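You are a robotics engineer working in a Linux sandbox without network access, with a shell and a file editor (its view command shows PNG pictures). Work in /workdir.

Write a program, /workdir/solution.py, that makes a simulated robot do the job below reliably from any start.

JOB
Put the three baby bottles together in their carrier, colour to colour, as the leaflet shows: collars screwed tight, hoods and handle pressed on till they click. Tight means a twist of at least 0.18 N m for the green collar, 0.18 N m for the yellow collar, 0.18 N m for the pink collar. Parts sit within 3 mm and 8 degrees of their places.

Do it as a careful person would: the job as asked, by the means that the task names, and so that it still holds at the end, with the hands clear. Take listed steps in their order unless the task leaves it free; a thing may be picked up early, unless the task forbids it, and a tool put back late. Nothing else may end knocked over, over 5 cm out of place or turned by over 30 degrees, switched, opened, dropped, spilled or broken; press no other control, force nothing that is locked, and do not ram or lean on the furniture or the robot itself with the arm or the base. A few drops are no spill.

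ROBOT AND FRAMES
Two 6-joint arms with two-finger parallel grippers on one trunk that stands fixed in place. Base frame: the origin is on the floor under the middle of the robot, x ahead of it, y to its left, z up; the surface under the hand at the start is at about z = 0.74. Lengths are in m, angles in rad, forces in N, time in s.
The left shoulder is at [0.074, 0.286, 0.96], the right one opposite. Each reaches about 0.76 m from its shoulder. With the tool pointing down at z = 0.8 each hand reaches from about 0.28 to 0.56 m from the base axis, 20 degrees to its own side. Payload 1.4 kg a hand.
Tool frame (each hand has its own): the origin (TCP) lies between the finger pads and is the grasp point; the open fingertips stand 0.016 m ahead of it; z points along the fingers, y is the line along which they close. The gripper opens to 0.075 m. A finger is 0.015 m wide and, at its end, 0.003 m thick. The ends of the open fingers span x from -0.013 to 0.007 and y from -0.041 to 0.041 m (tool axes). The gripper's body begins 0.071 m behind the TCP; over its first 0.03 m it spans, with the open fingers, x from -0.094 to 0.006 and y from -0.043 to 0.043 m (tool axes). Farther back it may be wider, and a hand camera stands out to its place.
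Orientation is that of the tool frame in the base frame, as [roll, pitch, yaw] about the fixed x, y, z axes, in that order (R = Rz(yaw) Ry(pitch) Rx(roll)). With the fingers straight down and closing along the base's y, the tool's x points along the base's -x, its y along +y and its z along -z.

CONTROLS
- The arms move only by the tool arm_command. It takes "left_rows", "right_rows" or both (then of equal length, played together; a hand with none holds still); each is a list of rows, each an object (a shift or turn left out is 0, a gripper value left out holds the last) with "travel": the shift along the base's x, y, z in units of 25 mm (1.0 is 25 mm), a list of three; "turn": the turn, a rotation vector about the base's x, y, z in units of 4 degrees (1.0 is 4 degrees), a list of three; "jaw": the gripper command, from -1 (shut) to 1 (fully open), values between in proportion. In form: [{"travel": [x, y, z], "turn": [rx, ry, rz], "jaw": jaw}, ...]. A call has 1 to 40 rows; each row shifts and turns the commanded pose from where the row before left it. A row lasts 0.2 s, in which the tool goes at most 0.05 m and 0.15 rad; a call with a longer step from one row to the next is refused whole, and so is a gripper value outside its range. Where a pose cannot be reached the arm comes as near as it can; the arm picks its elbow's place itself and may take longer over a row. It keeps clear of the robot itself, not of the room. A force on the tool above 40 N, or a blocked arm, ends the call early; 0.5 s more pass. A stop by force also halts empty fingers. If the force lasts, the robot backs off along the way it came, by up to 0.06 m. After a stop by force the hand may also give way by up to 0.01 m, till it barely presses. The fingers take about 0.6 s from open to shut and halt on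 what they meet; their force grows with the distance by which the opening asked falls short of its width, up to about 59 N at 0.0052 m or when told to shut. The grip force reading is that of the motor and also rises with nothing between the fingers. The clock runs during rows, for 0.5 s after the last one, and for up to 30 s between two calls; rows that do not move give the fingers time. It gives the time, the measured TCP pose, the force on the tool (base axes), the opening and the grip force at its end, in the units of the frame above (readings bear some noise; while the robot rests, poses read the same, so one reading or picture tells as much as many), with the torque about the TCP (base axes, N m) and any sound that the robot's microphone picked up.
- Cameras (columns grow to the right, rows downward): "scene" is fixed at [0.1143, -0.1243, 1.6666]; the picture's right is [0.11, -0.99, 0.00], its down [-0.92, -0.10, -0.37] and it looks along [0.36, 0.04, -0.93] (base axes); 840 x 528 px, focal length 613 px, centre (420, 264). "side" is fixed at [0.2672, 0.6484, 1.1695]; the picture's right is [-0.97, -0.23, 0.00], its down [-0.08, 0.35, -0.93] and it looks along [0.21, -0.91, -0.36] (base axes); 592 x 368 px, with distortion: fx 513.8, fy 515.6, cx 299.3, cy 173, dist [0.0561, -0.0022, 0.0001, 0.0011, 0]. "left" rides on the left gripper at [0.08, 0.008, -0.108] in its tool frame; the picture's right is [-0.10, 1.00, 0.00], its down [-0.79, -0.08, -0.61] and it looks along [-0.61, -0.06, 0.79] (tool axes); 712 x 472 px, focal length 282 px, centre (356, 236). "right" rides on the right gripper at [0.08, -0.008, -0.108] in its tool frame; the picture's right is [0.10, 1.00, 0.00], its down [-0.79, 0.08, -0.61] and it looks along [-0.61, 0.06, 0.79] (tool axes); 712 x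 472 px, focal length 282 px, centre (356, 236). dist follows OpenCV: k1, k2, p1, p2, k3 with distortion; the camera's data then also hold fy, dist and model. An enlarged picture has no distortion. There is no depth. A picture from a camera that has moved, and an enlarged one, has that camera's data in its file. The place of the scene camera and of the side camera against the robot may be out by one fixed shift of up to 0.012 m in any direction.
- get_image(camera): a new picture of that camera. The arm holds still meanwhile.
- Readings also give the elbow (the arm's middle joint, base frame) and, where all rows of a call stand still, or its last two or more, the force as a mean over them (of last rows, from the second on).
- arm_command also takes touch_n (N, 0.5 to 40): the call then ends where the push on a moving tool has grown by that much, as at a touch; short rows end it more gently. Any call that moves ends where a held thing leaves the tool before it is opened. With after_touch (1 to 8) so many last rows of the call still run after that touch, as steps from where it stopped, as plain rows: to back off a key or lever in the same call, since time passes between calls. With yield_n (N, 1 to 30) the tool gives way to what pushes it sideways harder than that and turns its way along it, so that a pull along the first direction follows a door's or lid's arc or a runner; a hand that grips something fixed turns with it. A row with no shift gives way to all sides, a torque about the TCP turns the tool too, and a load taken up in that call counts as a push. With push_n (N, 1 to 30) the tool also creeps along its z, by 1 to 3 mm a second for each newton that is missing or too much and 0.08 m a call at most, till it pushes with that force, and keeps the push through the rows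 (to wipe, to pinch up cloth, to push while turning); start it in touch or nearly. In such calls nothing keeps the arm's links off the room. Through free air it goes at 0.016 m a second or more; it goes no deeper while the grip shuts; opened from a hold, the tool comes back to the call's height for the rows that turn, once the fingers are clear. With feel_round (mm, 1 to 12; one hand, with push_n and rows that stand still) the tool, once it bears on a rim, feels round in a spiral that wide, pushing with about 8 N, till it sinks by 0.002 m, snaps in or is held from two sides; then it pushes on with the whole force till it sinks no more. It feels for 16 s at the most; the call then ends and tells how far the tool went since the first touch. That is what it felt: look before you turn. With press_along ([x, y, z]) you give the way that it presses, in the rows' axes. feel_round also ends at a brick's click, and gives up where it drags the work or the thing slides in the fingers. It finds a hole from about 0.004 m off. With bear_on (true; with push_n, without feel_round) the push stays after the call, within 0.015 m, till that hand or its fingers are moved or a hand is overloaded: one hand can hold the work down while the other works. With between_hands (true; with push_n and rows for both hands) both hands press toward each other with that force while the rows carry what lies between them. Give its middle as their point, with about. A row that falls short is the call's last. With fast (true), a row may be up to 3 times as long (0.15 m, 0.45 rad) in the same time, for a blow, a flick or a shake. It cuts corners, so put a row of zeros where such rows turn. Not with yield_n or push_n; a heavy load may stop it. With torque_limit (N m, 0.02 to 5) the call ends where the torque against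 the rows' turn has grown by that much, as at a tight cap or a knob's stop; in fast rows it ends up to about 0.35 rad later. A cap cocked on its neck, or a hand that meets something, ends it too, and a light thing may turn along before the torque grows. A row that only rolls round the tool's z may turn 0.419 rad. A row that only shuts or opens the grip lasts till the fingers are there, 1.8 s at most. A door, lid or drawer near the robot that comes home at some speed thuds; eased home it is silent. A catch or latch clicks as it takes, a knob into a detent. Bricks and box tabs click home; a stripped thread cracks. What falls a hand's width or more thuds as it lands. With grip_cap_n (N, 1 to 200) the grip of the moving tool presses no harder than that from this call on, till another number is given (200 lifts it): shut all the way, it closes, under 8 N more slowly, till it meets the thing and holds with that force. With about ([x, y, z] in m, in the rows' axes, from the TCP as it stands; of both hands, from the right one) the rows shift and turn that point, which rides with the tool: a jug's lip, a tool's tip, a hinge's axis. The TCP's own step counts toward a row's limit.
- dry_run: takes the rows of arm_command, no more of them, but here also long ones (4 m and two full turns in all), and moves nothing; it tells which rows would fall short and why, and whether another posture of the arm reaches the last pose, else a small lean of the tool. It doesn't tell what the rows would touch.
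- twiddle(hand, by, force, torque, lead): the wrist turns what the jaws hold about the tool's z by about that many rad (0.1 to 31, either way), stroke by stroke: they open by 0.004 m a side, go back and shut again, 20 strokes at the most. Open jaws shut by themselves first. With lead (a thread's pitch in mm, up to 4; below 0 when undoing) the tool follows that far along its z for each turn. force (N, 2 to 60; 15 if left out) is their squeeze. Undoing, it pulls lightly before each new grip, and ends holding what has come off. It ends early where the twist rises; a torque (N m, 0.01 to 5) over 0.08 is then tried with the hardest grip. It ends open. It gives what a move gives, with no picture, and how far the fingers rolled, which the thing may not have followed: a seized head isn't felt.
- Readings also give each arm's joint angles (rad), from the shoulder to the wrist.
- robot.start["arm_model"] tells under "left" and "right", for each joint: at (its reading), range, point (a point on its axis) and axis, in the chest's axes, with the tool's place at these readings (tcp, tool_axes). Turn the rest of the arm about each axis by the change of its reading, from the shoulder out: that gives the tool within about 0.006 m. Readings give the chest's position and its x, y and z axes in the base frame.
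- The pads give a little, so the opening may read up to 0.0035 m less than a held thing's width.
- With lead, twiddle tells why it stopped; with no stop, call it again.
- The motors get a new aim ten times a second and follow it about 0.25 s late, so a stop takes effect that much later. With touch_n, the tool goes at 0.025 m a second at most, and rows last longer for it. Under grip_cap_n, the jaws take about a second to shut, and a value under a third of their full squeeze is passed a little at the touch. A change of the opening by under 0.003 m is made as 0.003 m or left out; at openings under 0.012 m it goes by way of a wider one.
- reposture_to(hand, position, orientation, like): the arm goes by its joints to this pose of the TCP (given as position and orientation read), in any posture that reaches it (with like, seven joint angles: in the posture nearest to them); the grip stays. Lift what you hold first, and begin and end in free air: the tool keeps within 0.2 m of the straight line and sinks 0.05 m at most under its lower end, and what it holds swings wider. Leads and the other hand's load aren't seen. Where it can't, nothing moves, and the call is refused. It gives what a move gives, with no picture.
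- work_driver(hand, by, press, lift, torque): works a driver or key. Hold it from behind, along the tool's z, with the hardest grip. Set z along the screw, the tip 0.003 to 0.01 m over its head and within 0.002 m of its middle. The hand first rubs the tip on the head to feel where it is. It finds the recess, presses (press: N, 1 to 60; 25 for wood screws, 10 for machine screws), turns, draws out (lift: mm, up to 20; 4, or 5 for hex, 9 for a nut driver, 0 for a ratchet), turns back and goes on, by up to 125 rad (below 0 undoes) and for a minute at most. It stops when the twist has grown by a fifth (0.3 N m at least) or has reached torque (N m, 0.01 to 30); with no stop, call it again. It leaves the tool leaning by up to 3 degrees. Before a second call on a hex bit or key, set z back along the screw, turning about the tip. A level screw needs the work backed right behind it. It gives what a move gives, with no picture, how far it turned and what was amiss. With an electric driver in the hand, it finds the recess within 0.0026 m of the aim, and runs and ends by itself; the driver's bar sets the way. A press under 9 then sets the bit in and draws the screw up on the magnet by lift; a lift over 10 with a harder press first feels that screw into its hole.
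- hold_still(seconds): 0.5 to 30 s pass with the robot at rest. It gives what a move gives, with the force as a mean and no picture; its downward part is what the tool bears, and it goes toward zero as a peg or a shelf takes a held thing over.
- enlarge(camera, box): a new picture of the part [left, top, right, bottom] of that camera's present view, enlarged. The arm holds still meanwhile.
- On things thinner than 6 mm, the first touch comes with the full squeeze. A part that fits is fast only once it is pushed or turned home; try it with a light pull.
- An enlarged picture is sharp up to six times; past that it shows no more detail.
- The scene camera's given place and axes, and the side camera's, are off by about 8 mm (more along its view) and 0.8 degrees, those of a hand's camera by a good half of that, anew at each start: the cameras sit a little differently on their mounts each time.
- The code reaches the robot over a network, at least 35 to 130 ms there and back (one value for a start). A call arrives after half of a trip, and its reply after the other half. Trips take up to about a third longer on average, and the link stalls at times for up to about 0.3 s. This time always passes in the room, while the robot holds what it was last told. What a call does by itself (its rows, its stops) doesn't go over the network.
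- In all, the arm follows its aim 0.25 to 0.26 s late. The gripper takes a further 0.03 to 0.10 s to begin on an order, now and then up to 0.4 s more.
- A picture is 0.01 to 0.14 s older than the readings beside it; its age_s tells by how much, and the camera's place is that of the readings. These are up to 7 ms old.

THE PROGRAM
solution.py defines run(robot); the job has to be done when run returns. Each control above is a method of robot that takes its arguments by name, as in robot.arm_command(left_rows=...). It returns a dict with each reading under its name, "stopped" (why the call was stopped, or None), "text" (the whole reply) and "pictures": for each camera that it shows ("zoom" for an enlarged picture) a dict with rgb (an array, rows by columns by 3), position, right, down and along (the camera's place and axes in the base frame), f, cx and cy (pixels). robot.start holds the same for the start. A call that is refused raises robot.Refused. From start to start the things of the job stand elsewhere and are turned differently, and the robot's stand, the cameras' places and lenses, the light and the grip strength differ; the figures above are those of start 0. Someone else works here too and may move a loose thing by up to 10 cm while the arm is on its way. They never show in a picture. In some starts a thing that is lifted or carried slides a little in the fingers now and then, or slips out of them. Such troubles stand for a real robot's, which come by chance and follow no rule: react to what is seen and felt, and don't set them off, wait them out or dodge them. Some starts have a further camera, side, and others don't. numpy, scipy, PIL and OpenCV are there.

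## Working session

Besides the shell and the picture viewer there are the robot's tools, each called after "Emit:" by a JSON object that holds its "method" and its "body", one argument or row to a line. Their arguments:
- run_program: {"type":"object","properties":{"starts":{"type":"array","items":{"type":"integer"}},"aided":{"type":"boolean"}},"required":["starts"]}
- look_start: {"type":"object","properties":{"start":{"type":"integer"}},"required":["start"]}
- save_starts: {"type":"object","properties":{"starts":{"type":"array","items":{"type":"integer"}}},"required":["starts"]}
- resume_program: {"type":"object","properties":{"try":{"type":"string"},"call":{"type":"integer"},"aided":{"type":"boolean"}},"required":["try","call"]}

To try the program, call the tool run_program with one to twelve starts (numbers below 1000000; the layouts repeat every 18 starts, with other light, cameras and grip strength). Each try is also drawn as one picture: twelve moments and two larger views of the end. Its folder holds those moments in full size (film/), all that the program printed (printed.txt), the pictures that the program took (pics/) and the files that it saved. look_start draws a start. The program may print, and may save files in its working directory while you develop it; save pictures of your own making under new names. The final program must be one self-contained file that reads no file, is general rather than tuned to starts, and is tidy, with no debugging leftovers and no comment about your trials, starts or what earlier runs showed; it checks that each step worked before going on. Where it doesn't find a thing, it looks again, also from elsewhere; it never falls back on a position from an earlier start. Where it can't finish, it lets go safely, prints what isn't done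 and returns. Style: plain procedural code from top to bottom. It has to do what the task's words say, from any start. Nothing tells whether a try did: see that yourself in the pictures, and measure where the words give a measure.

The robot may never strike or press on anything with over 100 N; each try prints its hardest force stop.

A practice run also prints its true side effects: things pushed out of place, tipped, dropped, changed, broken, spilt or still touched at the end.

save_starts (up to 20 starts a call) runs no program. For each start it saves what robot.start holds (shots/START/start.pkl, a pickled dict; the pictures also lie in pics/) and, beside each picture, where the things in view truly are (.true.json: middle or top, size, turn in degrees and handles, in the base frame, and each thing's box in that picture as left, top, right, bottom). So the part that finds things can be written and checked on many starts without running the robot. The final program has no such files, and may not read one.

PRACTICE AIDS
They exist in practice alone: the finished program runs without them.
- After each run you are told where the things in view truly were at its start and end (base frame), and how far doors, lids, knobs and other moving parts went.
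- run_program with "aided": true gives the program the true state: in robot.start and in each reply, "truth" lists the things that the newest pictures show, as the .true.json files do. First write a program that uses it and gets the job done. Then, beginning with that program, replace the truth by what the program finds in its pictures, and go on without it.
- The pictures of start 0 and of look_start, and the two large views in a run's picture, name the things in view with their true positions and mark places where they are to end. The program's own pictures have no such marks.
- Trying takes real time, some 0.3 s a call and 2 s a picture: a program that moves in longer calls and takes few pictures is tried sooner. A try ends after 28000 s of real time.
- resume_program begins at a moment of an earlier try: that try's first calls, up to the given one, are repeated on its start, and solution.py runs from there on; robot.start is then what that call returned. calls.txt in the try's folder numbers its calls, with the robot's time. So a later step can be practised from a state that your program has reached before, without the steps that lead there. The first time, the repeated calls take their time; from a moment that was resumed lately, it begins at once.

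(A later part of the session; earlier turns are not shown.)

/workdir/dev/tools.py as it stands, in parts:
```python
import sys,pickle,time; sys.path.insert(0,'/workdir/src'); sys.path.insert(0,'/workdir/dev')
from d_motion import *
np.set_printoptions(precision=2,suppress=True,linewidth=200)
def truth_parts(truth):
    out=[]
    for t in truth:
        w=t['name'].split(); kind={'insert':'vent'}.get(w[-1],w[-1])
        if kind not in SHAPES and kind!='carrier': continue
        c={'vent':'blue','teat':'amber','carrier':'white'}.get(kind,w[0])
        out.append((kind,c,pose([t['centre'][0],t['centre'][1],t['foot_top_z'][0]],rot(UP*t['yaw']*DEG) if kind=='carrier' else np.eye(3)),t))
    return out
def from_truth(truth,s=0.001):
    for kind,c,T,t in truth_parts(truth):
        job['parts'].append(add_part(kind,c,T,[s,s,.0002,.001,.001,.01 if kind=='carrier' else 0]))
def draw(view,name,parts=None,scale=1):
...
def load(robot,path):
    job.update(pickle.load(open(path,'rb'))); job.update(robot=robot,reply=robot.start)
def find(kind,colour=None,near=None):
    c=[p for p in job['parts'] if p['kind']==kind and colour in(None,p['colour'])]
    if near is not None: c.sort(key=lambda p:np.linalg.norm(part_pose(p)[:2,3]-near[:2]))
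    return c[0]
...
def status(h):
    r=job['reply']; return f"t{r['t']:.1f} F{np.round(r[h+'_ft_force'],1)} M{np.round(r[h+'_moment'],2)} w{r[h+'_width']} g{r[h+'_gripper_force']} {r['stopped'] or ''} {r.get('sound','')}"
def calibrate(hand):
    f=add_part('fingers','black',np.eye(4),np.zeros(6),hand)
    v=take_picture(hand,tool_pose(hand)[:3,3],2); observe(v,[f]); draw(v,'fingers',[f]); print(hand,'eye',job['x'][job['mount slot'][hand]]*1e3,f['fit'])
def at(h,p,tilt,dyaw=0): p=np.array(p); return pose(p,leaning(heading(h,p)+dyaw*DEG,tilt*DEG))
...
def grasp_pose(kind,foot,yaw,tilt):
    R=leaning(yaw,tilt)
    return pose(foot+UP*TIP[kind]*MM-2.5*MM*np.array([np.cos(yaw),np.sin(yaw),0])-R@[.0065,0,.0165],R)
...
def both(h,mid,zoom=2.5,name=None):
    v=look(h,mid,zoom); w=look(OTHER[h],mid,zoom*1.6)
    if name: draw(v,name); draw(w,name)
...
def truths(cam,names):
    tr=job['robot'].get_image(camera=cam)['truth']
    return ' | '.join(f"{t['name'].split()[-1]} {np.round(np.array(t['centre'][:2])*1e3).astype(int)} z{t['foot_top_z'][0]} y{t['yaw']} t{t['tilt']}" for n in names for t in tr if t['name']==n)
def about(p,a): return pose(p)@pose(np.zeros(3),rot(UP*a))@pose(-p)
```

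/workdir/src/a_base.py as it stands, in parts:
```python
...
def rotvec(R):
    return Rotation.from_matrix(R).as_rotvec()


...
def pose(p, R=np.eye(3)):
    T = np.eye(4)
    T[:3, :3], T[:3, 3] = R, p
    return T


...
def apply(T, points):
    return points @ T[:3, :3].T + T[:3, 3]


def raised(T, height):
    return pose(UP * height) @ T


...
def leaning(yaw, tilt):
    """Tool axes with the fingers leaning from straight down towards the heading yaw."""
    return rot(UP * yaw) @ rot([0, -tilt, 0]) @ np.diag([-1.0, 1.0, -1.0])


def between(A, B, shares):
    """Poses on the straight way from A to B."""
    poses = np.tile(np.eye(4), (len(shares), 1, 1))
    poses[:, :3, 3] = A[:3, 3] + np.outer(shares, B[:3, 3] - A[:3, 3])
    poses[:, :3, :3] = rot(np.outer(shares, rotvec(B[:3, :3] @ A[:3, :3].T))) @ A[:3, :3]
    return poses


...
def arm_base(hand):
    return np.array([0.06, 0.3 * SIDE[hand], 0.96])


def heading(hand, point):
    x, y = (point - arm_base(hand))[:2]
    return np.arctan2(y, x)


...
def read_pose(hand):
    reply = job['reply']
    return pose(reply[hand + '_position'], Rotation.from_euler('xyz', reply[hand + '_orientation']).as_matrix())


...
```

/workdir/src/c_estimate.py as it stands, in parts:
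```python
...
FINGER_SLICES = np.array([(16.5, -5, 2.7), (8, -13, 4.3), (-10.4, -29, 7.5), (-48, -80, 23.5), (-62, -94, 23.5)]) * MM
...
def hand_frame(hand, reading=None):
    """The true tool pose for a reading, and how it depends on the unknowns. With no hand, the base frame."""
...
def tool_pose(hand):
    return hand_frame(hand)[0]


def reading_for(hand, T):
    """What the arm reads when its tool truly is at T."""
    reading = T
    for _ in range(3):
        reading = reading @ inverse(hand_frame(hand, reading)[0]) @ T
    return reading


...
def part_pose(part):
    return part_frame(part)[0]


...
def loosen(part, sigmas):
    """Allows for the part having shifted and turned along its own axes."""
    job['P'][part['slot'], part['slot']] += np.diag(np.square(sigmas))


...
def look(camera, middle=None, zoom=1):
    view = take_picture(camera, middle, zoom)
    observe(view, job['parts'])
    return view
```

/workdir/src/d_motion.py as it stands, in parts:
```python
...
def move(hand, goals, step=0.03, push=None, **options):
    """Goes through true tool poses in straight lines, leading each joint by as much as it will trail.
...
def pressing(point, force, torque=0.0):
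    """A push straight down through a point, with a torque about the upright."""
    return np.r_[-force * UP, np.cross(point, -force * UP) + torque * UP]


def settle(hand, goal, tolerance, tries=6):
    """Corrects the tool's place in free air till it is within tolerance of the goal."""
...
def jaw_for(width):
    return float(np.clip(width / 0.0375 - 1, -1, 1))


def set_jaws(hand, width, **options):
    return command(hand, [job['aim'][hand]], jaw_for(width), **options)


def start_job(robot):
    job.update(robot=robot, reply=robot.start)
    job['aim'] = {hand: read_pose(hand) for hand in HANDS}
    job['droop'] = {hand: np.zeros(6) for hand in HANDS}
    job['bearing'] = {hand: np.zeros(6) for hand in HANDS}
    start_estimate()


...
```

View /workdir/view/a.png

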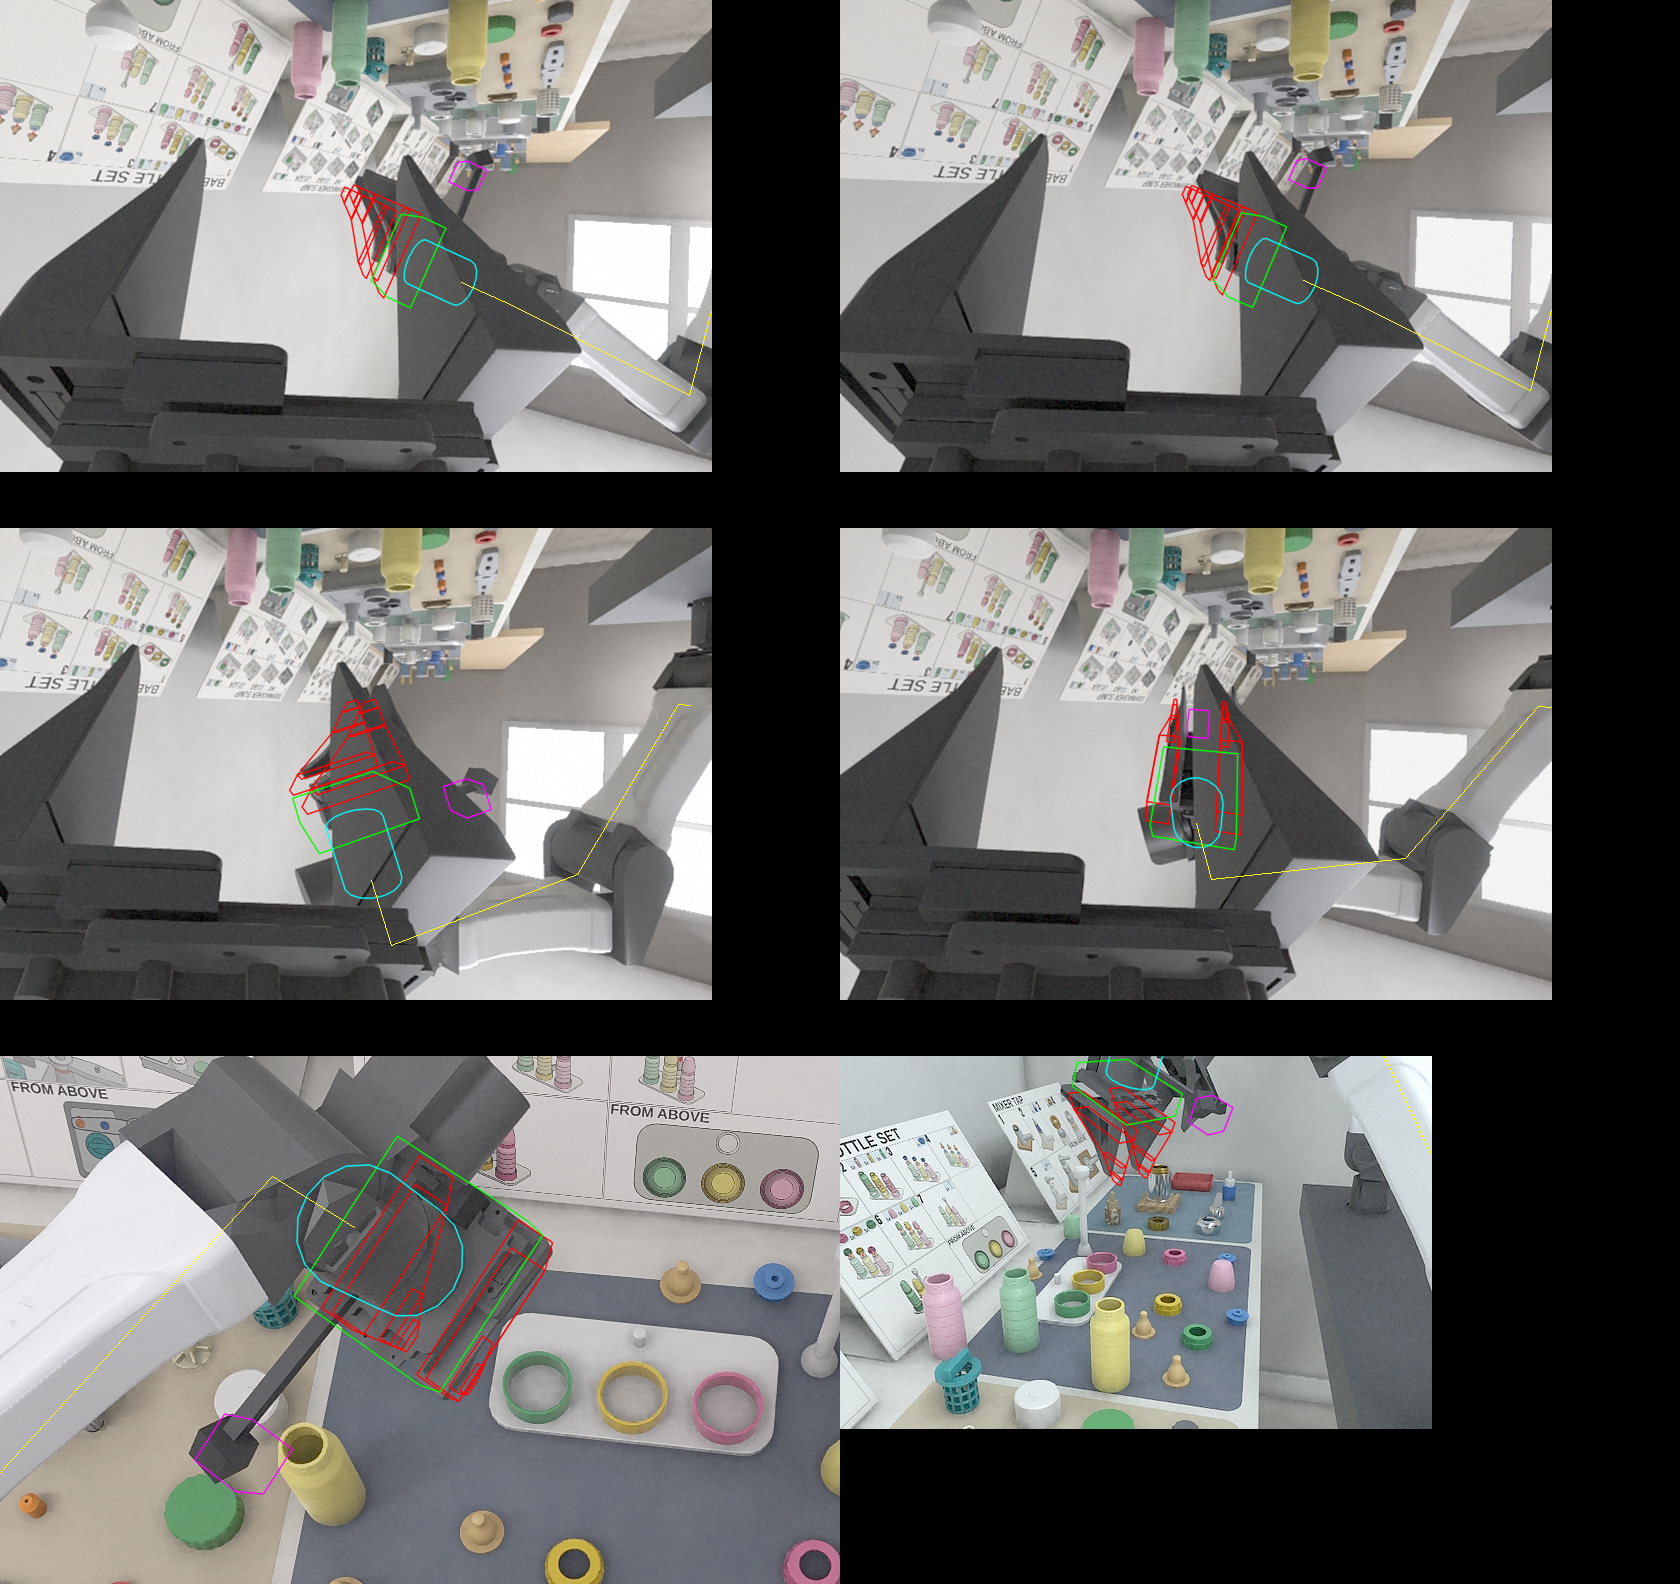

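```bash
cd /workdir; cat > src/e_room.py <<'EOF'
from d_motion import *
# ---------------------------------------------------------------- room for the hands


def block(xs, ys, zs):
    return np.array([(x, y, z) for x in xs for y in ys for z in zs]) * MM


def solid(corners, spacing):
    """A convex body as its faces' planes and as points spread over its skin."""
    hull = ConvexHull(corners)
    points = []
    for a, b, c in corners[hull.simplices]:
        count = int(2 * max(np.linalg.norm([a - b, b - c, c - a], axis=1)) / spacing) + 1
        points += [a + (b - a) * i / count + (c - a) * j / count for i in range(count + 1) for j in range(count + 1 - i)]
    points = np.r_[corners, points]
    kept = np.unique(np.floor(points / spacing), axis=0, return_index=True)[1]
    return {'planes': np.unique(hull.equations.round(6), axis=0), 'points': points[np.union1d(kept, np.arange(len(corners)))]}


FINGER = [solid(np.array([(x, y, z) for z, back, thick in FINGER_SLICES[i:i + 2] for x in (back, 6.5 * MM) for y in (0, thick)]), spacing * MM)
          for i, spacing in enumerate((4, 6, 11, 14))]
BODY = [solid(block((-94, 7), (-46, 46), (-66, -101)), 16 * MM),      # palm
        solid(block((-76, -12), (-32, 32), (-101, -140)), 22 * MM),   # motor
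        solid(block((-96, 8), (-48, 48), (-140, -215)), 26 * MM),     # wrist
        solid(block((-12, 72), (-12, 12), (-116, -132)), 14 * MM),    # camera's stalk
        solid(block((70, 106), (-23, 23), (-101, -137)), 12 * MM)]    # camera


def hand_solids(width):
    fingers = []
    for sign in (-1, 1):
        for piece in FINGER:
            planes = piece['planes'] * [1, sign, 1, 1]
            planes[:, 3] -= piece['planes'][:, 1] * width / 2
            fingers.append({'planes': planes, 'points': (piece['points'] + [0, width / 2, 0]) * [1, sign, 1]})
    return fingers + BODY


def hand_points(width):
    return np.concatenate([piece['points'] for piece in hand_solids(width)])


def gap_to_hand(points, T, width):
    """A lower bound of each point's distance from a hand at T."""
    local = (points - T[:3, 3]) @ T[:3, :3]
    return np.min([(local @ piece['planes'][:, :3].T + piece['planes'][:, 3]).max(-1) for piece in hand_solids(width)], axis=0)


def hands_gap(A, width_a, B, width_b):
    return min(gap_to_hand(apply(A, hand_points(width_a)), B, width_b).min(), gap_to_hand(apply(B, hand_points(width_b)), A, width_a).min())
EOF
sed -i 's/^from d_motion import \*/from e_room import */' dev/tools.py
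cat >> dev/tools.py <<'EOF'
def dry(h,Gs):
    rows=[];A=job['aim'][h]
    for G in Gs: rows.append({'travel':((G[:3,3]-A[:3,3])/.025).tolist(),'turn':(rotvec(G[:3,:3]@A[:3,:3].T)/(4*DEG)).tolist()}); A=G
    return job['robot'].dry_run(**{h+'_rows':rows})
def gp(foot,tip,yaw,tilt,depth=-2.5):
    R=leaning(yaw*DEG,tilt*DEG)
    return pose(foot+UP*tip*MM+depth*MM*np.array([np.cos(yaw*DEG),np.sin(yaw*DEG),0])-R@[.0065,0,.0165],R)
EOF
cd dev; python3 - <<'EOF'
from tools import *
print(len(hand_points(.05)))
foot=np.array([.47,0,.747])
print('holder tilt, camz, then best gap per relative heading (turner tilt)')
for ht in (55,60,65,70,75,80):
    for tip in range(22,90,2):
        H=gp(foot,tip,0,ht,0)
        if apply(H,hand_points(.048))[:,2].min()>.748: break
    out=[]
    for rel in (30,45,60,75,90,105,120,150):
        g=[(hands_gap(H,.048,gp(foot,105,-rel,tt,0),.044)*1e3,tt) for tt in range(0,80,10)]
        out.append('%d:%.0f(%d)'%(rel,*max(g)))
    print(ht,tip,*out)
EOF
```

```text
706
holder tilt, camz, then best gap per relative heading (turner tilt)
55 22 30:-3(0) 45:-9(0) 60:-14(0) 75:-16(70) 90:-16(50) 105:-10(70) 120:-8(70) 150:-3(70)
60 30 30:-3(0) 45:-6(0) 60:-5(0) 75:-9(0) 90:-9(70) 105:-4(60) 120:-5(60) 150:-0(70)
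65 42 30:2(0) 45:-1(0) 60:-5(10) 75:-7(10) 90:-5(0) 105:-7(70) 120:-2(70) 150:3(70)
70 56 30:3(0) 45:2(0) 60:-2(10) 75:-3(20) 90:-5(20) 105:-3(50) 120:1(50) 150:3(70)
75 68 30:3(10) 45:2(0) 60:1(10) 75:1(20) 90:-1(20) 105:-0(30) 120:3(50) 150:3(70)
80 80 30:1(10) 45:1(30) 60:1(20) 75:2(20) 90:1(20) 105:1(30) 120:2(30) 150:1(70)
```

```bash
cd /workdir; cat > solution.py <<'EOF'
import sys,re; sys.path.insert(0,'/workdir/dev')
from tools import *
def run(robot):
    start_job(robot)
    for h in HANDS:
        move(h,[raised(tool_pose(h),.05),at(h,[.33,.42*SIDE[h],1.05],60)]); calibrate(h)
    from_truth(robot.get_image(camera='scene')['truth'],.0005); look('scene')
    for h in HANDS:
        s=SIDE[h]
        for p,tilt,dy in (([.33,.25*s,1.03],5,0),([.42,.15*s,1.03],25,0)):
            move(h,[at(h,p,tilt,dy)]); look(h)
    foot=np.array([.46,0,.90])
    move('left',[gp(foot+[-.03,.12,.0],150,-50,20)],jaw=jaw_for(.044)); look('left')
    move('right',[gp(foot,68,30,75,-3)],jaw=jaw_for(.048)); look('right')
    print('true-read',[(tool_pose(h)-read_pose(h))[:3,3]*1e3 for h in HANDS])
    for rel,tt,off in ((45,0,[0,0,.06]),(60,10,[0,0,.06]),(75,20,[0,0,.06]),(90,20,[0,0,.06]),(90,20,[0,.06,0]),(105,40,[0,.06,0]),(120,50,[0,.06,0]),(90,60,[0,.06,0]),(60,40,[0,.06,0.02])):
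        G=gp(foot,105,30-rel,tt,-3); A=reading_for('left',pose(off)@G); B=reading_for('left',pose(-np.array(off)*.5)@G)
        r=dry('left',[A,B]); m=re.search(r'row (\d): ([^;]*); short by ([\d.]+) m',r['text'])
        if not m: print(rel,tt,r['text'][:100]); continue
        share=1-float(m[3])/np.linalg.norm((A-B)[:3,3]); S=between(A,B,np.array([share]))[0]
        print(rel,tt,m[1],m[2],m[3],'gap read %.1f true %.1f'%(1e3*hands_gap(read_pose('right'),.048,S,.044),1e3*hands_gap(tool_pose('right'),.048,hand_frame('left',S)[0],.044)))
    print(r)
EOF
```

```text
(no output)
```

Emit:
{"method": "run_program", "body": {
  "starts": [0],
  "aided": true
}}

```text
start 0: the program ran to its end; ended at 23 s after 30 calls; force stops 0; side effects: none; picture: runs/028_start0/film.png
truly, at the start (base frame, m): bottle carrier middle [0.541, -0.102, 0.753], turned -91.0 degrees; green baby bottle middle [0.564, 0.07, 0.796], turned 32.0 degrees; vent insert middle [0.27, -0.057, 0.749], turned 95.0 degrees; bottle teat middle [0.403, 0.004, 0.758], turned 17.0 degrees; yellow baby bottle middle [0.419, 0.123, 0.796], turned 146.0 degrees; vent insert middle [0.299, -0.263, 0.749], turned 97.0 degrees; bottle teat middle [0.339, 0.101, 0.758], turned -174.0 degrees; pink baby bottle middle [0.655, 0.108, 0.796], turned -172.0 degrees; vent insert middle [0.641, -0.209, 0.749], turned 138.0 degrees; bottle teat middle [0.636, -0.132, 0.758], turned -140.0 degrees; green collar middle [0.323, 0.011, 0.749], turned -106.0 degrees; green hood middle [0.628, -0.334, 0.763], turned -98.0 degrees; yellow collar middle [0.379, -0.071, 0.749], turned 63.0 degrees; yellow hood middle [0.482, -0.278, 0.763], turned 141.0 degrees; pink collar middle [0.397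, -0.252, 0.749], turned -83.0 degrees; pink hood middle [0.302, -0.17, 0.763], turned -168.0 degrees
truly, at the end (base frame, m): bottle carrier middle [0.541, -0.102, 0.753], turned -91.0 degrees; green baby bottle middle [0.564, 0.07, 0.796], turned 32.0 degrees; vent insert middle [0.27, -0.057, 0.749], turned 95.0 degrees; bottle teat middle [0.403, 0.004, 0.758], turned 17.0 degrees; yellow baby bottle middle [0.419, 0.123, 0.796], turned 146.0 degrees; vent insert middle [0.299, -0.263, 0.749], turned 97.0 degrees; bottle teat middle [0.339, 0.101, 0.758], turned -174.0 degrees; pink baby bottle middle [0.655, 0.108, 0.796], turned -172.0 degrees; vent insert middle [0.641, -0.209, 0.749], turned 138.0 degrees; bottle teat middle [0.636, -0.132, 0.758], turned -140.0 degrees; green collar middle [0.323, 0.011, 0.749], turned -106.0 degrees; green hood middle [0.628, -0.334, 0.763], turned -98.0 degrees; yellow collar middle [0.379, -0.071, 0.749], turned 63.0 degrees; yellow hood middle [0.482, -0.278, 0.763], turned 141.0 degrees; pink collar middle [0.397, -0.252, 0.749], turned -83.0 degrees; pink hood middle [0.302, -0.17, 0.763], turned -168.0 degrees
every row is in reach
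90 60 every row is in reach
60 40 every row is in reach
{'stopped': None, 'text': 'every row is in reach', 'every row is in reach': '', 'truth': [{'name': 'bottle carrier', 'centre': [0.541, -0.102, 0.753], 'size': [0.23, 0.105, 0.027], 'yaw': -91.0, 'tilt': 0, 'foot_top_z': [0.74, 0.767]}, {'name': 'green baby bottle', 'centre': [0.564, 0.07, 0.796], 'size': [0.048, 0.048, 0.112], 'yaw': 32.0, 'tilt': 0, 'foot_top_z': [0.74, 0.852]}, {'name': 'vent insert', 'centre': [0.27, -0.057, 0.749], 'size': [0.034, 0.033, 0.017], 'yaw': 95.0, 'tilt': 0, 'foot_top_z': [0.74, 0.757]}, {'name': 'bottle teat', 'centre': [0.403, 0.004, 0.758], 'size': [0.034, 0.033, 0.036], 'yaw': 17.0, 'tilt': 0, 'foot_top_z': [0.74, 0.776]}, {'name': 'yellow baby bottle', 'centre': [0.419, 0.123, 0.796], 'size': [0.048, 0.048, 0.112], 'yaw': 146.0, 'tilt': 0, 'foot_top_z': [0.74, 0.852]}, {'name': 'vent insert', 'centre': [0.299, -0.263, 0.749], 'size': [0.034, 0.033, 0.017], 'yaw': 97.0, 'tilt': 0, 'foot_top_z': [0.74, 0.757]}, {'name': 'bottle teat', 'centre': [0.339, 0.101, 0.758], 'size': [0.034, 0.033, 0.036], 'yaw': -174.0, 'tilt': 0, 'foot_top_z': [0.74, 0.776]}, {'name': 'pink baby bottle', 'centre': [0.655, 0.108, 0.796], 'size': [0.048, 0.048, 0.112], 'yaw': -172.0, 'tilt': 0, 'foot_top_z': [0.74, 0.852]}, {'name': 'vent insert', 'centre': [0.641, -0.209, 0.749], 'size': [0.034, 0.033, 0.017], 'yaw': 138.0, 'tilt': 0, 'foot_top_z': [0.74, 0.757]}, {'name': 'bottle teat', 'centre': [0.636, -0.132, 0.758], 'size': [0.034, 0.033, 0.036], 'yaw': -140.0, 'tilt': 0, 'foot_top_z': [0.74, 0.776]}, {'name': 'green collar', 'centre': [0.323, 0.011, 0.749], 'size': [0.045, 0.045, 0.018], 'yaw': -106.0, 'tilt': 0, 'foot_top_z': [0.74, 0.758]}, {'name': 'green hood', 'centre': [0.628, -0.334, 0.763], 'size':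 [0.045, 0.045, 0.045], 'yaw': -98.0, 'tilt': 0, 'foot_top_z': [0.74, 0.785]}, {'name': 'yellow collar', 'centre': [0.379, -0.071, 0.749], 'size': [0.045, 0.045, 0.018], 'yaw': 63.0, 'tilt': 0, 'foot_top_z': [0.74, 0.758]}, {'name': 'yellow hood', 'centre': [0.482, -0.278, 0.763], 'size': [0.045, 0.045, 0.045], 'yaw': 141.0, 'tilt': 0, 'foot_top_z': [0.74, 0.785]}, {'name': 'pink collar', 'centre': [0.397, -0.252, 0.749], 'size': [0.045, 0.045, 0.018], 'yaw': -83.0, 'tilt': 0, 'foot_top_z': [0.74, 0.758]}, {'name': 'pink hood', 'centre': [0.302, -0.17, 0.763], 'size': [0.045, 0.045, 0.045], 'yaw': -168.0, 'tilt': 0, 'foot_top_z': [0.74, 0.785]}], 'pictures': {}}
```

```bash
cd /workdir; head -13 runs/028_start0/printed.txt | cut -c1-200; cat runs/020_start14/calls.txt | sed -n 205,216p; grep -n "SHORT" -r runs/022_start14/printed.txt | head
```

```text
left eye [ 6.09 -2.74 -3.39 -2.05  3.67  3.08] 1.0
right eye [ 3.37 -1.75  5.11 -0.64  1.27  0.64] 0.9803921568627451
true-read [array([1.03, 2.63, 0.39]), array([-7.23,  1.91,  8.7 ])]
45 0 1 joint 4 at its end (1 is at the shoulder) 0.118 gap read 16.7 true 24.8
60 10 1 joint 4 at its end (1 is at the shoulder) 0.113 gap read 17.2 true 25.7
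75 20 1 joint 4 at its end (1 is at the shoulder) 0.101 gap read 12.0 true 20.0
90 20 1 joint 4 at its end (1 is at the shoulder) 0.106 gap read 14.9 true 21.5
90 20 2 joint 4 at its end (1 is at the shoulder) 0.075 gap read 10.7 true 12.8
105 40 every row is in reach
120 50 every row is in reach
90 60 every row is in reach
60 40 every row is in reach
{'stopped': None, 'text': 'every row is in reach', 'every row is in reach': '', 'truth': [{'name': 'bottle carrier', 'centre': [0.541, -0.102, 0.753], 'size': [0.23, 0.105, 0.027], 'yaw': -91.0, 'tilt
205 206.6 s arm_command
206 207.8 s arm_command
207 207.8 s enlarge
208 210.2 s arm_command
209 210.2 s enlarge
210 210.7 s enlarge
211 211.9 s arm_command
212 211.9 s enlarge
213 212.3 s enlarge
214 213.3 s arm_command
215 213.4 s enlarge
216 213.8 s enlarge
```

```bash
cd /workdir/dev; cat > lay.py <<'EOF'
from tools import *
import json,glob
def layout(n):
    seen={}
    for f in glob.glob(f'/workdir/shots/{n}/pics/*.true.json'):
        d=json.load(open(f)); d=d if isinstance(d,list) else d.get('things',d.get('truth'))
        for t in d: seen[(t['name'],tuple(t.get('centre',t.get('middle'))))]=t
    return list(seen.values())
if __name__=='__main__':
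    for n in range(18):
        L=layout(n); P=truth_parts(L); car=[p for p in P if p[0]=='carrier'][0][2]
        R=np.array([apply(car,r) for r in RING_AT.values()])
        print(n,len(L),np.round(car[:2,3],2),round(np.degrees(np.arctan2(car[1,0],car[0,0]))),'L',np.linalg.norm((R-arm_base('left'))[:,:2],axis=1),'R',np.linalg.norm((R-arm_base('right'))[:,:2],axis=1),[np.round(t['centre'][:2],2) for t in L if 'handle' in t['name']])
EOF
python3 lay.py; python3 - <<'EOF'
from tools import *
foot=np.array([.47,0,.747])
def hp(foot,tip,yaw,tilt,depth,roll):
    R=leaning(yaw*DEG,tilt*DEG)@rot([0,0,roll*DEG])
    return pose(foot+UP*tip*MM+depth*MM*np.array([np.cos(yaw*DEG),np.sin(yaw*DEG),0])-R@[.001,0,.0165],R)
for depth,roll in ((-4,0),(-9,0),(-9,15),(-9,-15),(-9,25)):
  print('depth',depth,'roll',roll)
  for ht in (60,65,70,75,80):
    for tip in range(28,90,2):
        H=hp(foot,tip,0,ht,depth,roll)
        if apply(H,hand_points(.048))[:,2].min()>.746: break
    out=[]
    for rel in (30,45,60,75,90,105,120,150):
        g=[(hands_gap(H,.046,gp(foot,106,-rel,tt,-4),.044)*1e3,tt) for tt in (20,30,40,50,60)]
        out.append('%d:'%rel+'/'.join('%.0f'%x[0] for x in g))
    print(ht,tip,*out)
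EOF
```

```text
0 16 [ 0.54 -0.1 ] -91 L [0.57 0.61 0.66] R [0.54 0.5  0.48] []
1 16 [ 0.57 -0.08] -99 L [0.59 0.62 0.66] R [0.58 0.54 0.5 ] []
2 16 [ 0.58 -0.  ] -90 L [0.55 0.59 0.63] R [0.63 0.58 0.55] []
3 16 [0.62 0.05] -91 L [0.57 0.6  0.63] R [0.69 0.64 0.61] []
4 16 [ 0.48 -0.  ] -90 L [0.46 0.51 0.55] R [0.55 0.5  0.46] []
5 16 [0.49 0.12] -88 L [0.42 0.45 0.48] R [0.64 0.58 0.53] []
6 16 [ 0.61 -0.12] -91 L [0.64 0.68 0.73] R [0.59 0.56 0.54] []
7 16 [ 0.48 -0.05] -88 L [0.49 0.54 0.59] R [0.51 0.47 0.44] []
8 16 [ 0.53 -0.  ] -90 L [0.51 0.55 0.59] R [0.59 0.54 0.5 ] []
9 16 [ 0.58 -0.04] -89 L [0.56 0.6  0.65] R [0.6  0.56 0.53] []
10 16 [ 0.58 -0.01] -88 L [0.55 0.59 0.64] R [0.62 0.58 0.55] []
11 16 [0.53 0.04] -90 L [0.49 0.52 0.56] R [0.62 0.57 0.53] []
12 16 [0.53 0.1 ] -90 L [0.47 0.5  0.53] R [0.65 0.6  0.55] []
13 16 [0.58 0.06] 92 L [0.63 0.59 0.56] R [0.61 0.65 0.69] []
14 16 [0.48 0.04] -90 L [0.44 0.48 0.52] R [0.58 0.53 0.48] []
15 16 [ 0.55 -0.14] -94 L [0.6  0.64 0.69] R [0.54 0.5  0.48] []
16 16 [ 0.49 -0.03] -89 L [0.48 0.52 0.58] R [0.53 0.49 0.45] []
17 16 [ 0.58 -0.06] -90 L [0.58 0.62 0.66] R [0.6  0.56 0.53] []
depth -4 roll 0
60 32 30:-5/-9/-13/-15/-19 45:-7/-11/-13/-17/-17 60:-8/-11/-11/-16/-17 75:-7/-8/-11/-13/-13 90:-5/-5/-7/-7/-8 105:-6/-8/-7/-6/-6 120:-7/-3/-2/-1/-0 150:-6/-0/2/3/3
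65 46 30:-8/-11/-16/-17/-19 45:-5/-13/-17/-17/-17 60:-6/-13/-16/-17/-17 75:-5/-11/-11/-10/-9 90:-3/-8/-7/-7/-6 105:-3/-2/-1/-1/0 120:-4/-2/3/3/3 150:-3/2/5/6/7
70 58 30:-6/-5/-16/-14/-19 45:2/-6/-16/-15/-16 60:-0/-6/-13/-13/-15 75:1/-5/-8/-8/-8 90:-2/-4/-5/-5/-6 105:-2/3/3/3/2 120:-1/5/5/5/6 150:-2/4/7/8/9
75 72 30:-0/-2/-9/-16/-17 45:3/-3/-10/-15/-17 60:3/-2/-6/-17/-14 75:3/-6/-8/-9/-7 90:-0/-1/-2/-3/-3 105:1/4/4/4/3 120:0/5/5/5/5 150:3/6/7/8/9
80 84 30:-6/-0/-7/-14/-17 45:3/4/-11/-16/-17 60:5/-1/-6/-16/-13 75:4/-1/-6/-7/-6 90:3/1/-1/-2/-3 105:4/3/3/2/-0 120:1/3/2/2/1 150:1/4/4/4/5
depth -9 roll 0
60 32 30:-5/-7/-10/-17/-19 45:-4/-7/-10/-14/-15 60:-5/-7/-10/-12/-13 75:-3/-5/-11/-11/-10 90:-3/-7/-7/-7/-6 105:-4/-3/-2/-1/-1 120:-4/1/3/3/3 150:-3/3/5/7/7
65 46 30:-10/-7/-12/-16/-19 45:-3/-11/-14/-16/-17 60:-4/-10/-12/-13/-13 75:-3/-7/-8/-8/-8 90:-2/-4/-6/-6/-8 105:-2/3/3/4/5 120:0/3/6/7/7 150:1/4/9/10/11
70 58 30:-3/-4/-13/-17/-17 45:4/-4/-13/-16/-17 60:4/-4/-11/-11/-11 75:5/-3/-7/-6/-7 90:1/-1/-1/-3/-2 105:2/7/7/6/6 120:3/7/7/7/7 150:2/8/11/11/12
75 72 30:-1/-0/-5/-13/-17 45:6/1/-9/-13/-17 60:8/0/-5/-16/-14 75:5/-3/-6/-6/-8 90:4/3/2/1/1 105:5/8/7/6/5 120:2/7/7/7/7 150:6/9/10/11/13
80 84 30:-7/1/-3/-17/-17 45:5/6/-8/-15/-16 60:5/2/-4/-15/-14 75:7/-0/-6/-7/-7 90:7/5/4/2/1 105:8/6/4/4/4 120:4/5/4/4/4 150:5/5/7/7/7
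depth -9 roll 15
60 34 30:0/-4/-14/-16/-17 45:-3/-10/-11/-11/-14 60:-5/-12/-13/-12/-13 75:-8/-7/-8/-8/-8 90:-6/-6/-7/-7/-7 105:-7/-8/-7/-7/-5 120:-8/-7/-5/-4/-3 150:-8/-5/1/2/4
65 48 30:1/-7/-12/-17/-16 45:-5/-10/-13/-15/-15 60:-7/-10/-11/-11/-9 75:-6/-7/-6/-7/-9 90:-7/-7/-8/-7/-6 105:-5/-4/-3/-1/-1 120:-7/-2/0/1/1 150:-6/-3/5/6/7
70 60 30:7/-4/-14/-16/-17 45:2/-7/-15/-15/-16 60:-3/-7/-7/-8/-7 75:-4/-8/-8/-7/-9 90:-3/-5/-4/-2/-3 105:-0/1/2/2/2 120:-1/2/3/3/4 150:-5/2/7/8/10
75 74 30:6/-2/-13/-17/-14 45:5/-5/-17/-16/-11 60:-2/-6/-6/-8/-7 75:-2/-5/-7/-5/-5 90:0/-0/-0/-1/-2 105:2/1/1/0/-0 120:0/0/0/0/0 150:-4/5/5/6/7
80 86 30:8/2/-13/-16/-17 45:9/-4/-14/-15/-12 60:2/-4/-8/-8/-7 75:-1/-4/-5/-7/-6 90:2/0/-1/-2/-3 105:1/1/0/-2/-2 120:-0/-0/-1/-2/-2 150:-3/0/2/2/3
depth -9 roll -15
60 34 30:-18/-19/-14/-16/-31 45:-8/-11/-12/-13/-16 60:-7/-9/-11/-13/-14 75:-7/-7/-8/-13/-14 90:-7/-6/-6/-4/-8 105:-6/-6/-3/4/4 120:-9/-4/4/10/11 150:-5/5/10/17/17
65 48 30:-11/-12/-12/-15/-24 45:-7/-10/-13/-15/-17 60:-7/-10/-11/-15/-16 75:-6/-6/-5/-8/-7 90:-5/-2/-1/-3/-6 105:-8/-4/2/7/10 120:-6/-2/5/11/14 150:-1/6/15/18/18
70 60 30:-3/-11/-14/-16/-17 45:-5/-7/-15/-17/-16 60:-4/-5/-9/-12/-12 75:-1/0/-2/-6/-10 90:0/2/2/0/-1 105:-5/1/6/11/10 120:-5/2/9/13/13 150:-2/10/17/17/17
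75 74 30:-1/-6/-12/-10/-17 45:-2/-6/-7/-8/-17 60:-2/-2/-1/-11/-12 75:2/3/0/-7/-8 90:2/4/5/4/3 105:-1/5/9/11/10 120:-4/6/11/11/11 150:0/12/14/15/14
80 86 30:-1/-8/-14/-17/-17 45:-1/-4/-5/-14/-17 60:-1/-0/1/-11/-11 75:1/3/1/-4/-7 90:3/5/7/5/3 105:3/7/10/9/6 120:-2/8/9/8/7 150:3/10/10/10/10
depth -9 roll 25
60 32 30:-6/-6/-11/-10/-13 45:-6/-10/-11/-12/-14 60:-7/-8/-8/-7/-7 75:-7/-7/-8/-8/-7 90:-9/-8/-8/-8/-7 105:-8/-7/-6/-7/-7 120:-9/-8/-7/-6/-4 150:-2/2/5/6/8
65 46 30:-1/-8/-12/-15/-16 45:-6/-11/-14/-13/-13 60:-8/-7/-8/-8/-7 75:-7/-7/-8/-8/-8 90:-9/-8/-6/-6/-5 105:-8/-7/-4/-3/-3 120:-8/-7/-2/-2/-1 150:-5/2/6/7/9
70 58 30:4/-5/-15/-16/-17 45:-2/-8/-7/-9/-9 60:-7/-7/-7/-9/-8 75:-6/-8/-7/-6/-6 90:-5/-3/-2/-3/-3 105:-3/-1/-1/-1/-1 120:-4/-1/1/1/1 150:-4/5/7/8/9
75 70 30:6/-3/-16/-12/-14 45:-0/-7/-7/-7/-8 60:-3/-6/-8/-9/-9 75:-3/-2/-4/-4/-4 90:0/-1/-1/-1/-3 105:-1/-1/-1/-1/-1 120:-1/-1/-1/-1/-1 150:-4/4/5/6/7
80 82 30:12/-1/-15/-15/-13 45:3/-7/-7/-7/-7 60:-2/-5/-6/-8/-8 75:-0/-3/-4/-3/-3 90:0/-1/-2/-2/-2 105:-1/-2/-3/-3/-3 120:-1/-1/-1/-1/-1 150:-2/0/2/3/3
```

```bash
cd /workdir; cat > solution.py <<'EOF'
import sys; sys.path.insert(0,'/workdir/dev')
from tools import *
def run(robot):
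    load(robot,'/workdir/runs/025_start14/s6_5.pkl'); job['n']=500
    h='left'; b=find('bottle','green'); c=find('collar','green'); names=['green collar','green baby bottle','bottle carrier']
    o='right'; car=find('carrier'); prev=-40
    for k,(F,M) in enumerate(((20,.3),(20,.6),(20,.9),(26,.9),(14,.6))):
        for p in (c,b,car,find('bottle','pink'),find('bottle','yellow')): loosen(p,[.003,.003,0,0,0,.01*(p is car)])
        both(h,part_pose(c)[:3,3],1.5)
        foot=part_pose(c)[:3,3]; y0=heading(h,foot)
        G=lambda a: grasp_pose('collar',part_pose(c)[:3,3]-UP*.002,y0+a*DEG,25*DEG)
        move(h,[G(a) for a in range(prev,41,10)],jaw=jaw_for(.06)); both(h,foot+UP*.01,2.5); settle(h,G(40),.0015,3); prev=10
        set_jaws(h,0,grip_cap_n=200); T=tool_pose(h); foot=part_pose(c)[:3,3]
        ax=np.array([1.,0,0]); base=foot-UP*.102
        Ln=pose(base)@pose(np.zeros(3),rot(ax*4.7*DEG))@pose(-base); Ln[2,3]+=.0015
        pt=apply(Ln,foot); w=pressing(pt,F)+np.r_[0,0,0,ax*M]
        move(h,[T],push=pressing(foot,8)); move(h,[Ln@T],.004,push=w*.5); move(h,[Ln@T],push=w)
        print('F',F,M,status(h),truths(o,names))
        ms=[]
        for a0 in range(0,30,3):
            move(h,[Ln@about(foot,-(a0+3)*DEG)@T],push=w); r=job['reply']
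            ms.append((r[h+'_moment']+np.cross(tool_pose(h)[:3,3]-pt,r[h+'_ft_force']))@Ln[:3,2])
        print('  Mz',np.array(ms),'%.3f'%np.mean(ms[3:]),status(h),truths(o,names))
        draw(look(o,foot-UP*.04,2),'lean')
        move(h,[about(foot,-30*DEG)@T],.004,push=pressing(foot,8)); move(h,[about(foot,-30*DEG)@T])
        set_jaws(h,.06)
EOF
```

```text
(no output)
```

Emit:
{"method": "resume_program", "body": {
  "try": "025_start14",
  "call": 567,
  "aided": true
}}

```text
start 14: the program ran to its end; ended at 636 s after 131 calls; force stops 0; side effects: none; picture: runs/029_start14/film.png
truly, at the start (base frame, m): bottle carrier middle [0.482, 0.045, 0.753], turned -90.0 degrees; green baby bottle middle [0.507, 0.219, 0.796], turned -77.0 degrees; vent insert middle [0.314, 0.021, 0.749], turned 17.0 degrees; bottle teat middle [0.299, 0.11, 0.758], turned 38.0 degrees; yellow baby bottle middle [0.42, 0.273, 0.796], turned -113.0 degrees; vent insert middle [0.217, 0.057, 0.749], turned 160.0 degrees; bottle teat middle [0.285, 0.287, 0.758], turned 87.0 degrees; pink baby bottle middle [0.295, 0.196, 0.796], turned -144.0 degrees; vent insert middle [0.414, -0.161, 0.749], turned -56.0 degrees; bottle teat middle [0.38, 0.104, 0.758], turned 17.0 degrees; green collar middle [0.366, -0.057, 0.749], turned 76.0 degrees; green hood middle [0.51, -0.124, 0.763], turned 103.0 degrees; yellow collar middle [0.376, 0.173, 0.749], turned 90.0 degrees; yellow hood middle [0.306, -0.174, 0.763], turned 180.0 degrees; pink collar middle [0.584, 0.127, 0.749], turned 86.0 degrees; pink hood middle [0.279, -0.042, 0.763], turned -74.0 degrees
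truly, at the end (base frame, m): bottle carrier middle [0.478, 0.048, 0.753], turned -90.0 degrees; green baby bottle middle [0.459, 0.124, 0.803], turned -165.0 degrees; bottle teat middle [0.458, 0.047, 0.877], turned 44.0 degrees; yellow baby bottle middle [0.458, 0.047, 0.803], turned -131.0 degrees; vent insert middle [0.217, 0.057, 0.749], turned 160.0 degrees; bottle teat middle [0.285, 0.287, 0.758], turned 87.0 degrees; pink baby bottle middle [0.458, -0.028, 0.803], turned -135.0 degrees; vent insert middle [0.414, -0.161, 0.749], turned -56.0 degrees; bottle teat middle [0.459, 0.123, 0.879], turned -82.0 degrees; green collar middle [0.459, 0.124, 0.858], turned -89.0 degrees; green hood middle [0.51, -0.124, 0.763], turned 103.0 degrees; yellow collar middle [0.376, 0.173, 0.749], turned 90.0 degrees; yellow hood middle [0.306, -0.174, 0.763], turned 180.0 degrees; pink collar middle [0.584, 0.127, 0.749], turned 86.0 degrees; pink hood middle [0.279, -0.042, 0.763], turned -74.0 degrees; carrier handle middle [0.527, -0.202, 0.828], turned -128.0 degrees
F 20 0.3 t540.2 F[-2.2  2.7 16.8] M[-0.26 -0.25 -0.03] w0.0439 g50.3   collar [458 113] z0.846 y60.0 t5 | bottle [458 118] z0.745 y-16.0 t5 | carrier [478  46] z0.74 y-89.0 t0
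  Mz [0.15 0.12 0.16 0.23 0.18 0.15 0.22 0.22 0.17 0.22] 0.199 t548.0 F[ 0.9 -1.4 15.7] M[-0.15 -0.16  0.21] w0.0439 g49.8   collar [458 114] z0.846 y31.0 t5 | bottle [458 119] z0.745 y-45.0 t5 | carrier [478  47] z0.74 y-89.0 t0
F 20 0.6 t560.3 F[ 4.4 -4.1 16.5] M[-0.22 -0.17 -0.02] w0.0435 g50.2   collar [458 114] z0.846 y29.0 t5 | bottle [458 118] z0.745 y-46.0 t5 | carrier [478  47] z0.74 y-90.0 t0
  Mz [0.18 0.18 0.25 0.26 0.19 0.21 0.17 0.29 0.19 0.25] 0.221 t567.9 F[ 2.5 -2.2 16. ] M[-0.26 -0.16  0.24] w0.0435 g49.3   collar [458 114] z0.847 y0.0 t5 | bottle [458 119] z0.745 y-75.0 t5 | carrier [478  47] z0.74 y-90.0 t0
F 20 0.9 t581.4 F[ 2.8 -3.3 16.5] M[-0.29 -0.21  0.  ] w0.0437 g50.0   collar [458 113] z0.847 y0.0 t6 | bottle [458 118] z0.746 y-76.0 t6 | carrier [478  47] z0.74 y-90.0 t0
  Mz [0.13 0.2  0.12 0.15 0.29 0.24 0.27 0.31 0.24 0.22] 0.247 t589.2 F[ 2.4 -3.8 17.1] M[-0.28 -0.25  0.19] w0.0437 g50.3   collar [458 113] z0.846 y-29.0 t6 | bottle [458 118] z0.746 y-105.0 t6 | carrier [478  47] z0.74 y-90.0 t0
F 26 0.9 t602.8 F[ 0.5 -0.7 19.2] M[-0.42 -0.24 -0.01] w0.0439 g50.5   collar [458 114] z0.846 y-30.0 t5 | bottle [458 119] z0.745 y-106.0 t5 | carrier [478  47] z0.74 y-90.0 t0
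  Mz [0.1  0.24 0.27 0.29 0.27 0.24 0.23 0.28 0.28 0.26] 0.264 t610.5 F[ 0.6 -3.7 22.6] M[-0.36 -0.19  0.23] w0.0439 g50.2   collar [457 114] z0.846 y-59.0 t6 | bottle [458 119] z0.745 y-135.0 t5 | carrier [478  48] z0.74 y-90.0 t0
F 14 0.6 t624.1 F[ 0.6  0.2 10.3] M[-0.21 -0.16  0.01] w0.0437 g49.8   collar [457 113] z0.846 y-59.0 t6 | bottle [457 119] z0.745 y-135.0 t6 | carrier [478  48] z0.74 y-90.0 t0
  Mz [0.13 0.14 0.16 0.17 0.14 0.2  0.16 0.19 0.15 0.18] 0.170 t631.8 F[ 1.4 -2.7 11.9] M[-0.15 -0.08  0.17] w0.0437 g49.7   collar [457 114] z0.847 y-89.0 t6 | bottle [458 119] z0.745 y-164.0 t6 | carrier [477  48] z0.74 y-90.0 t0
```

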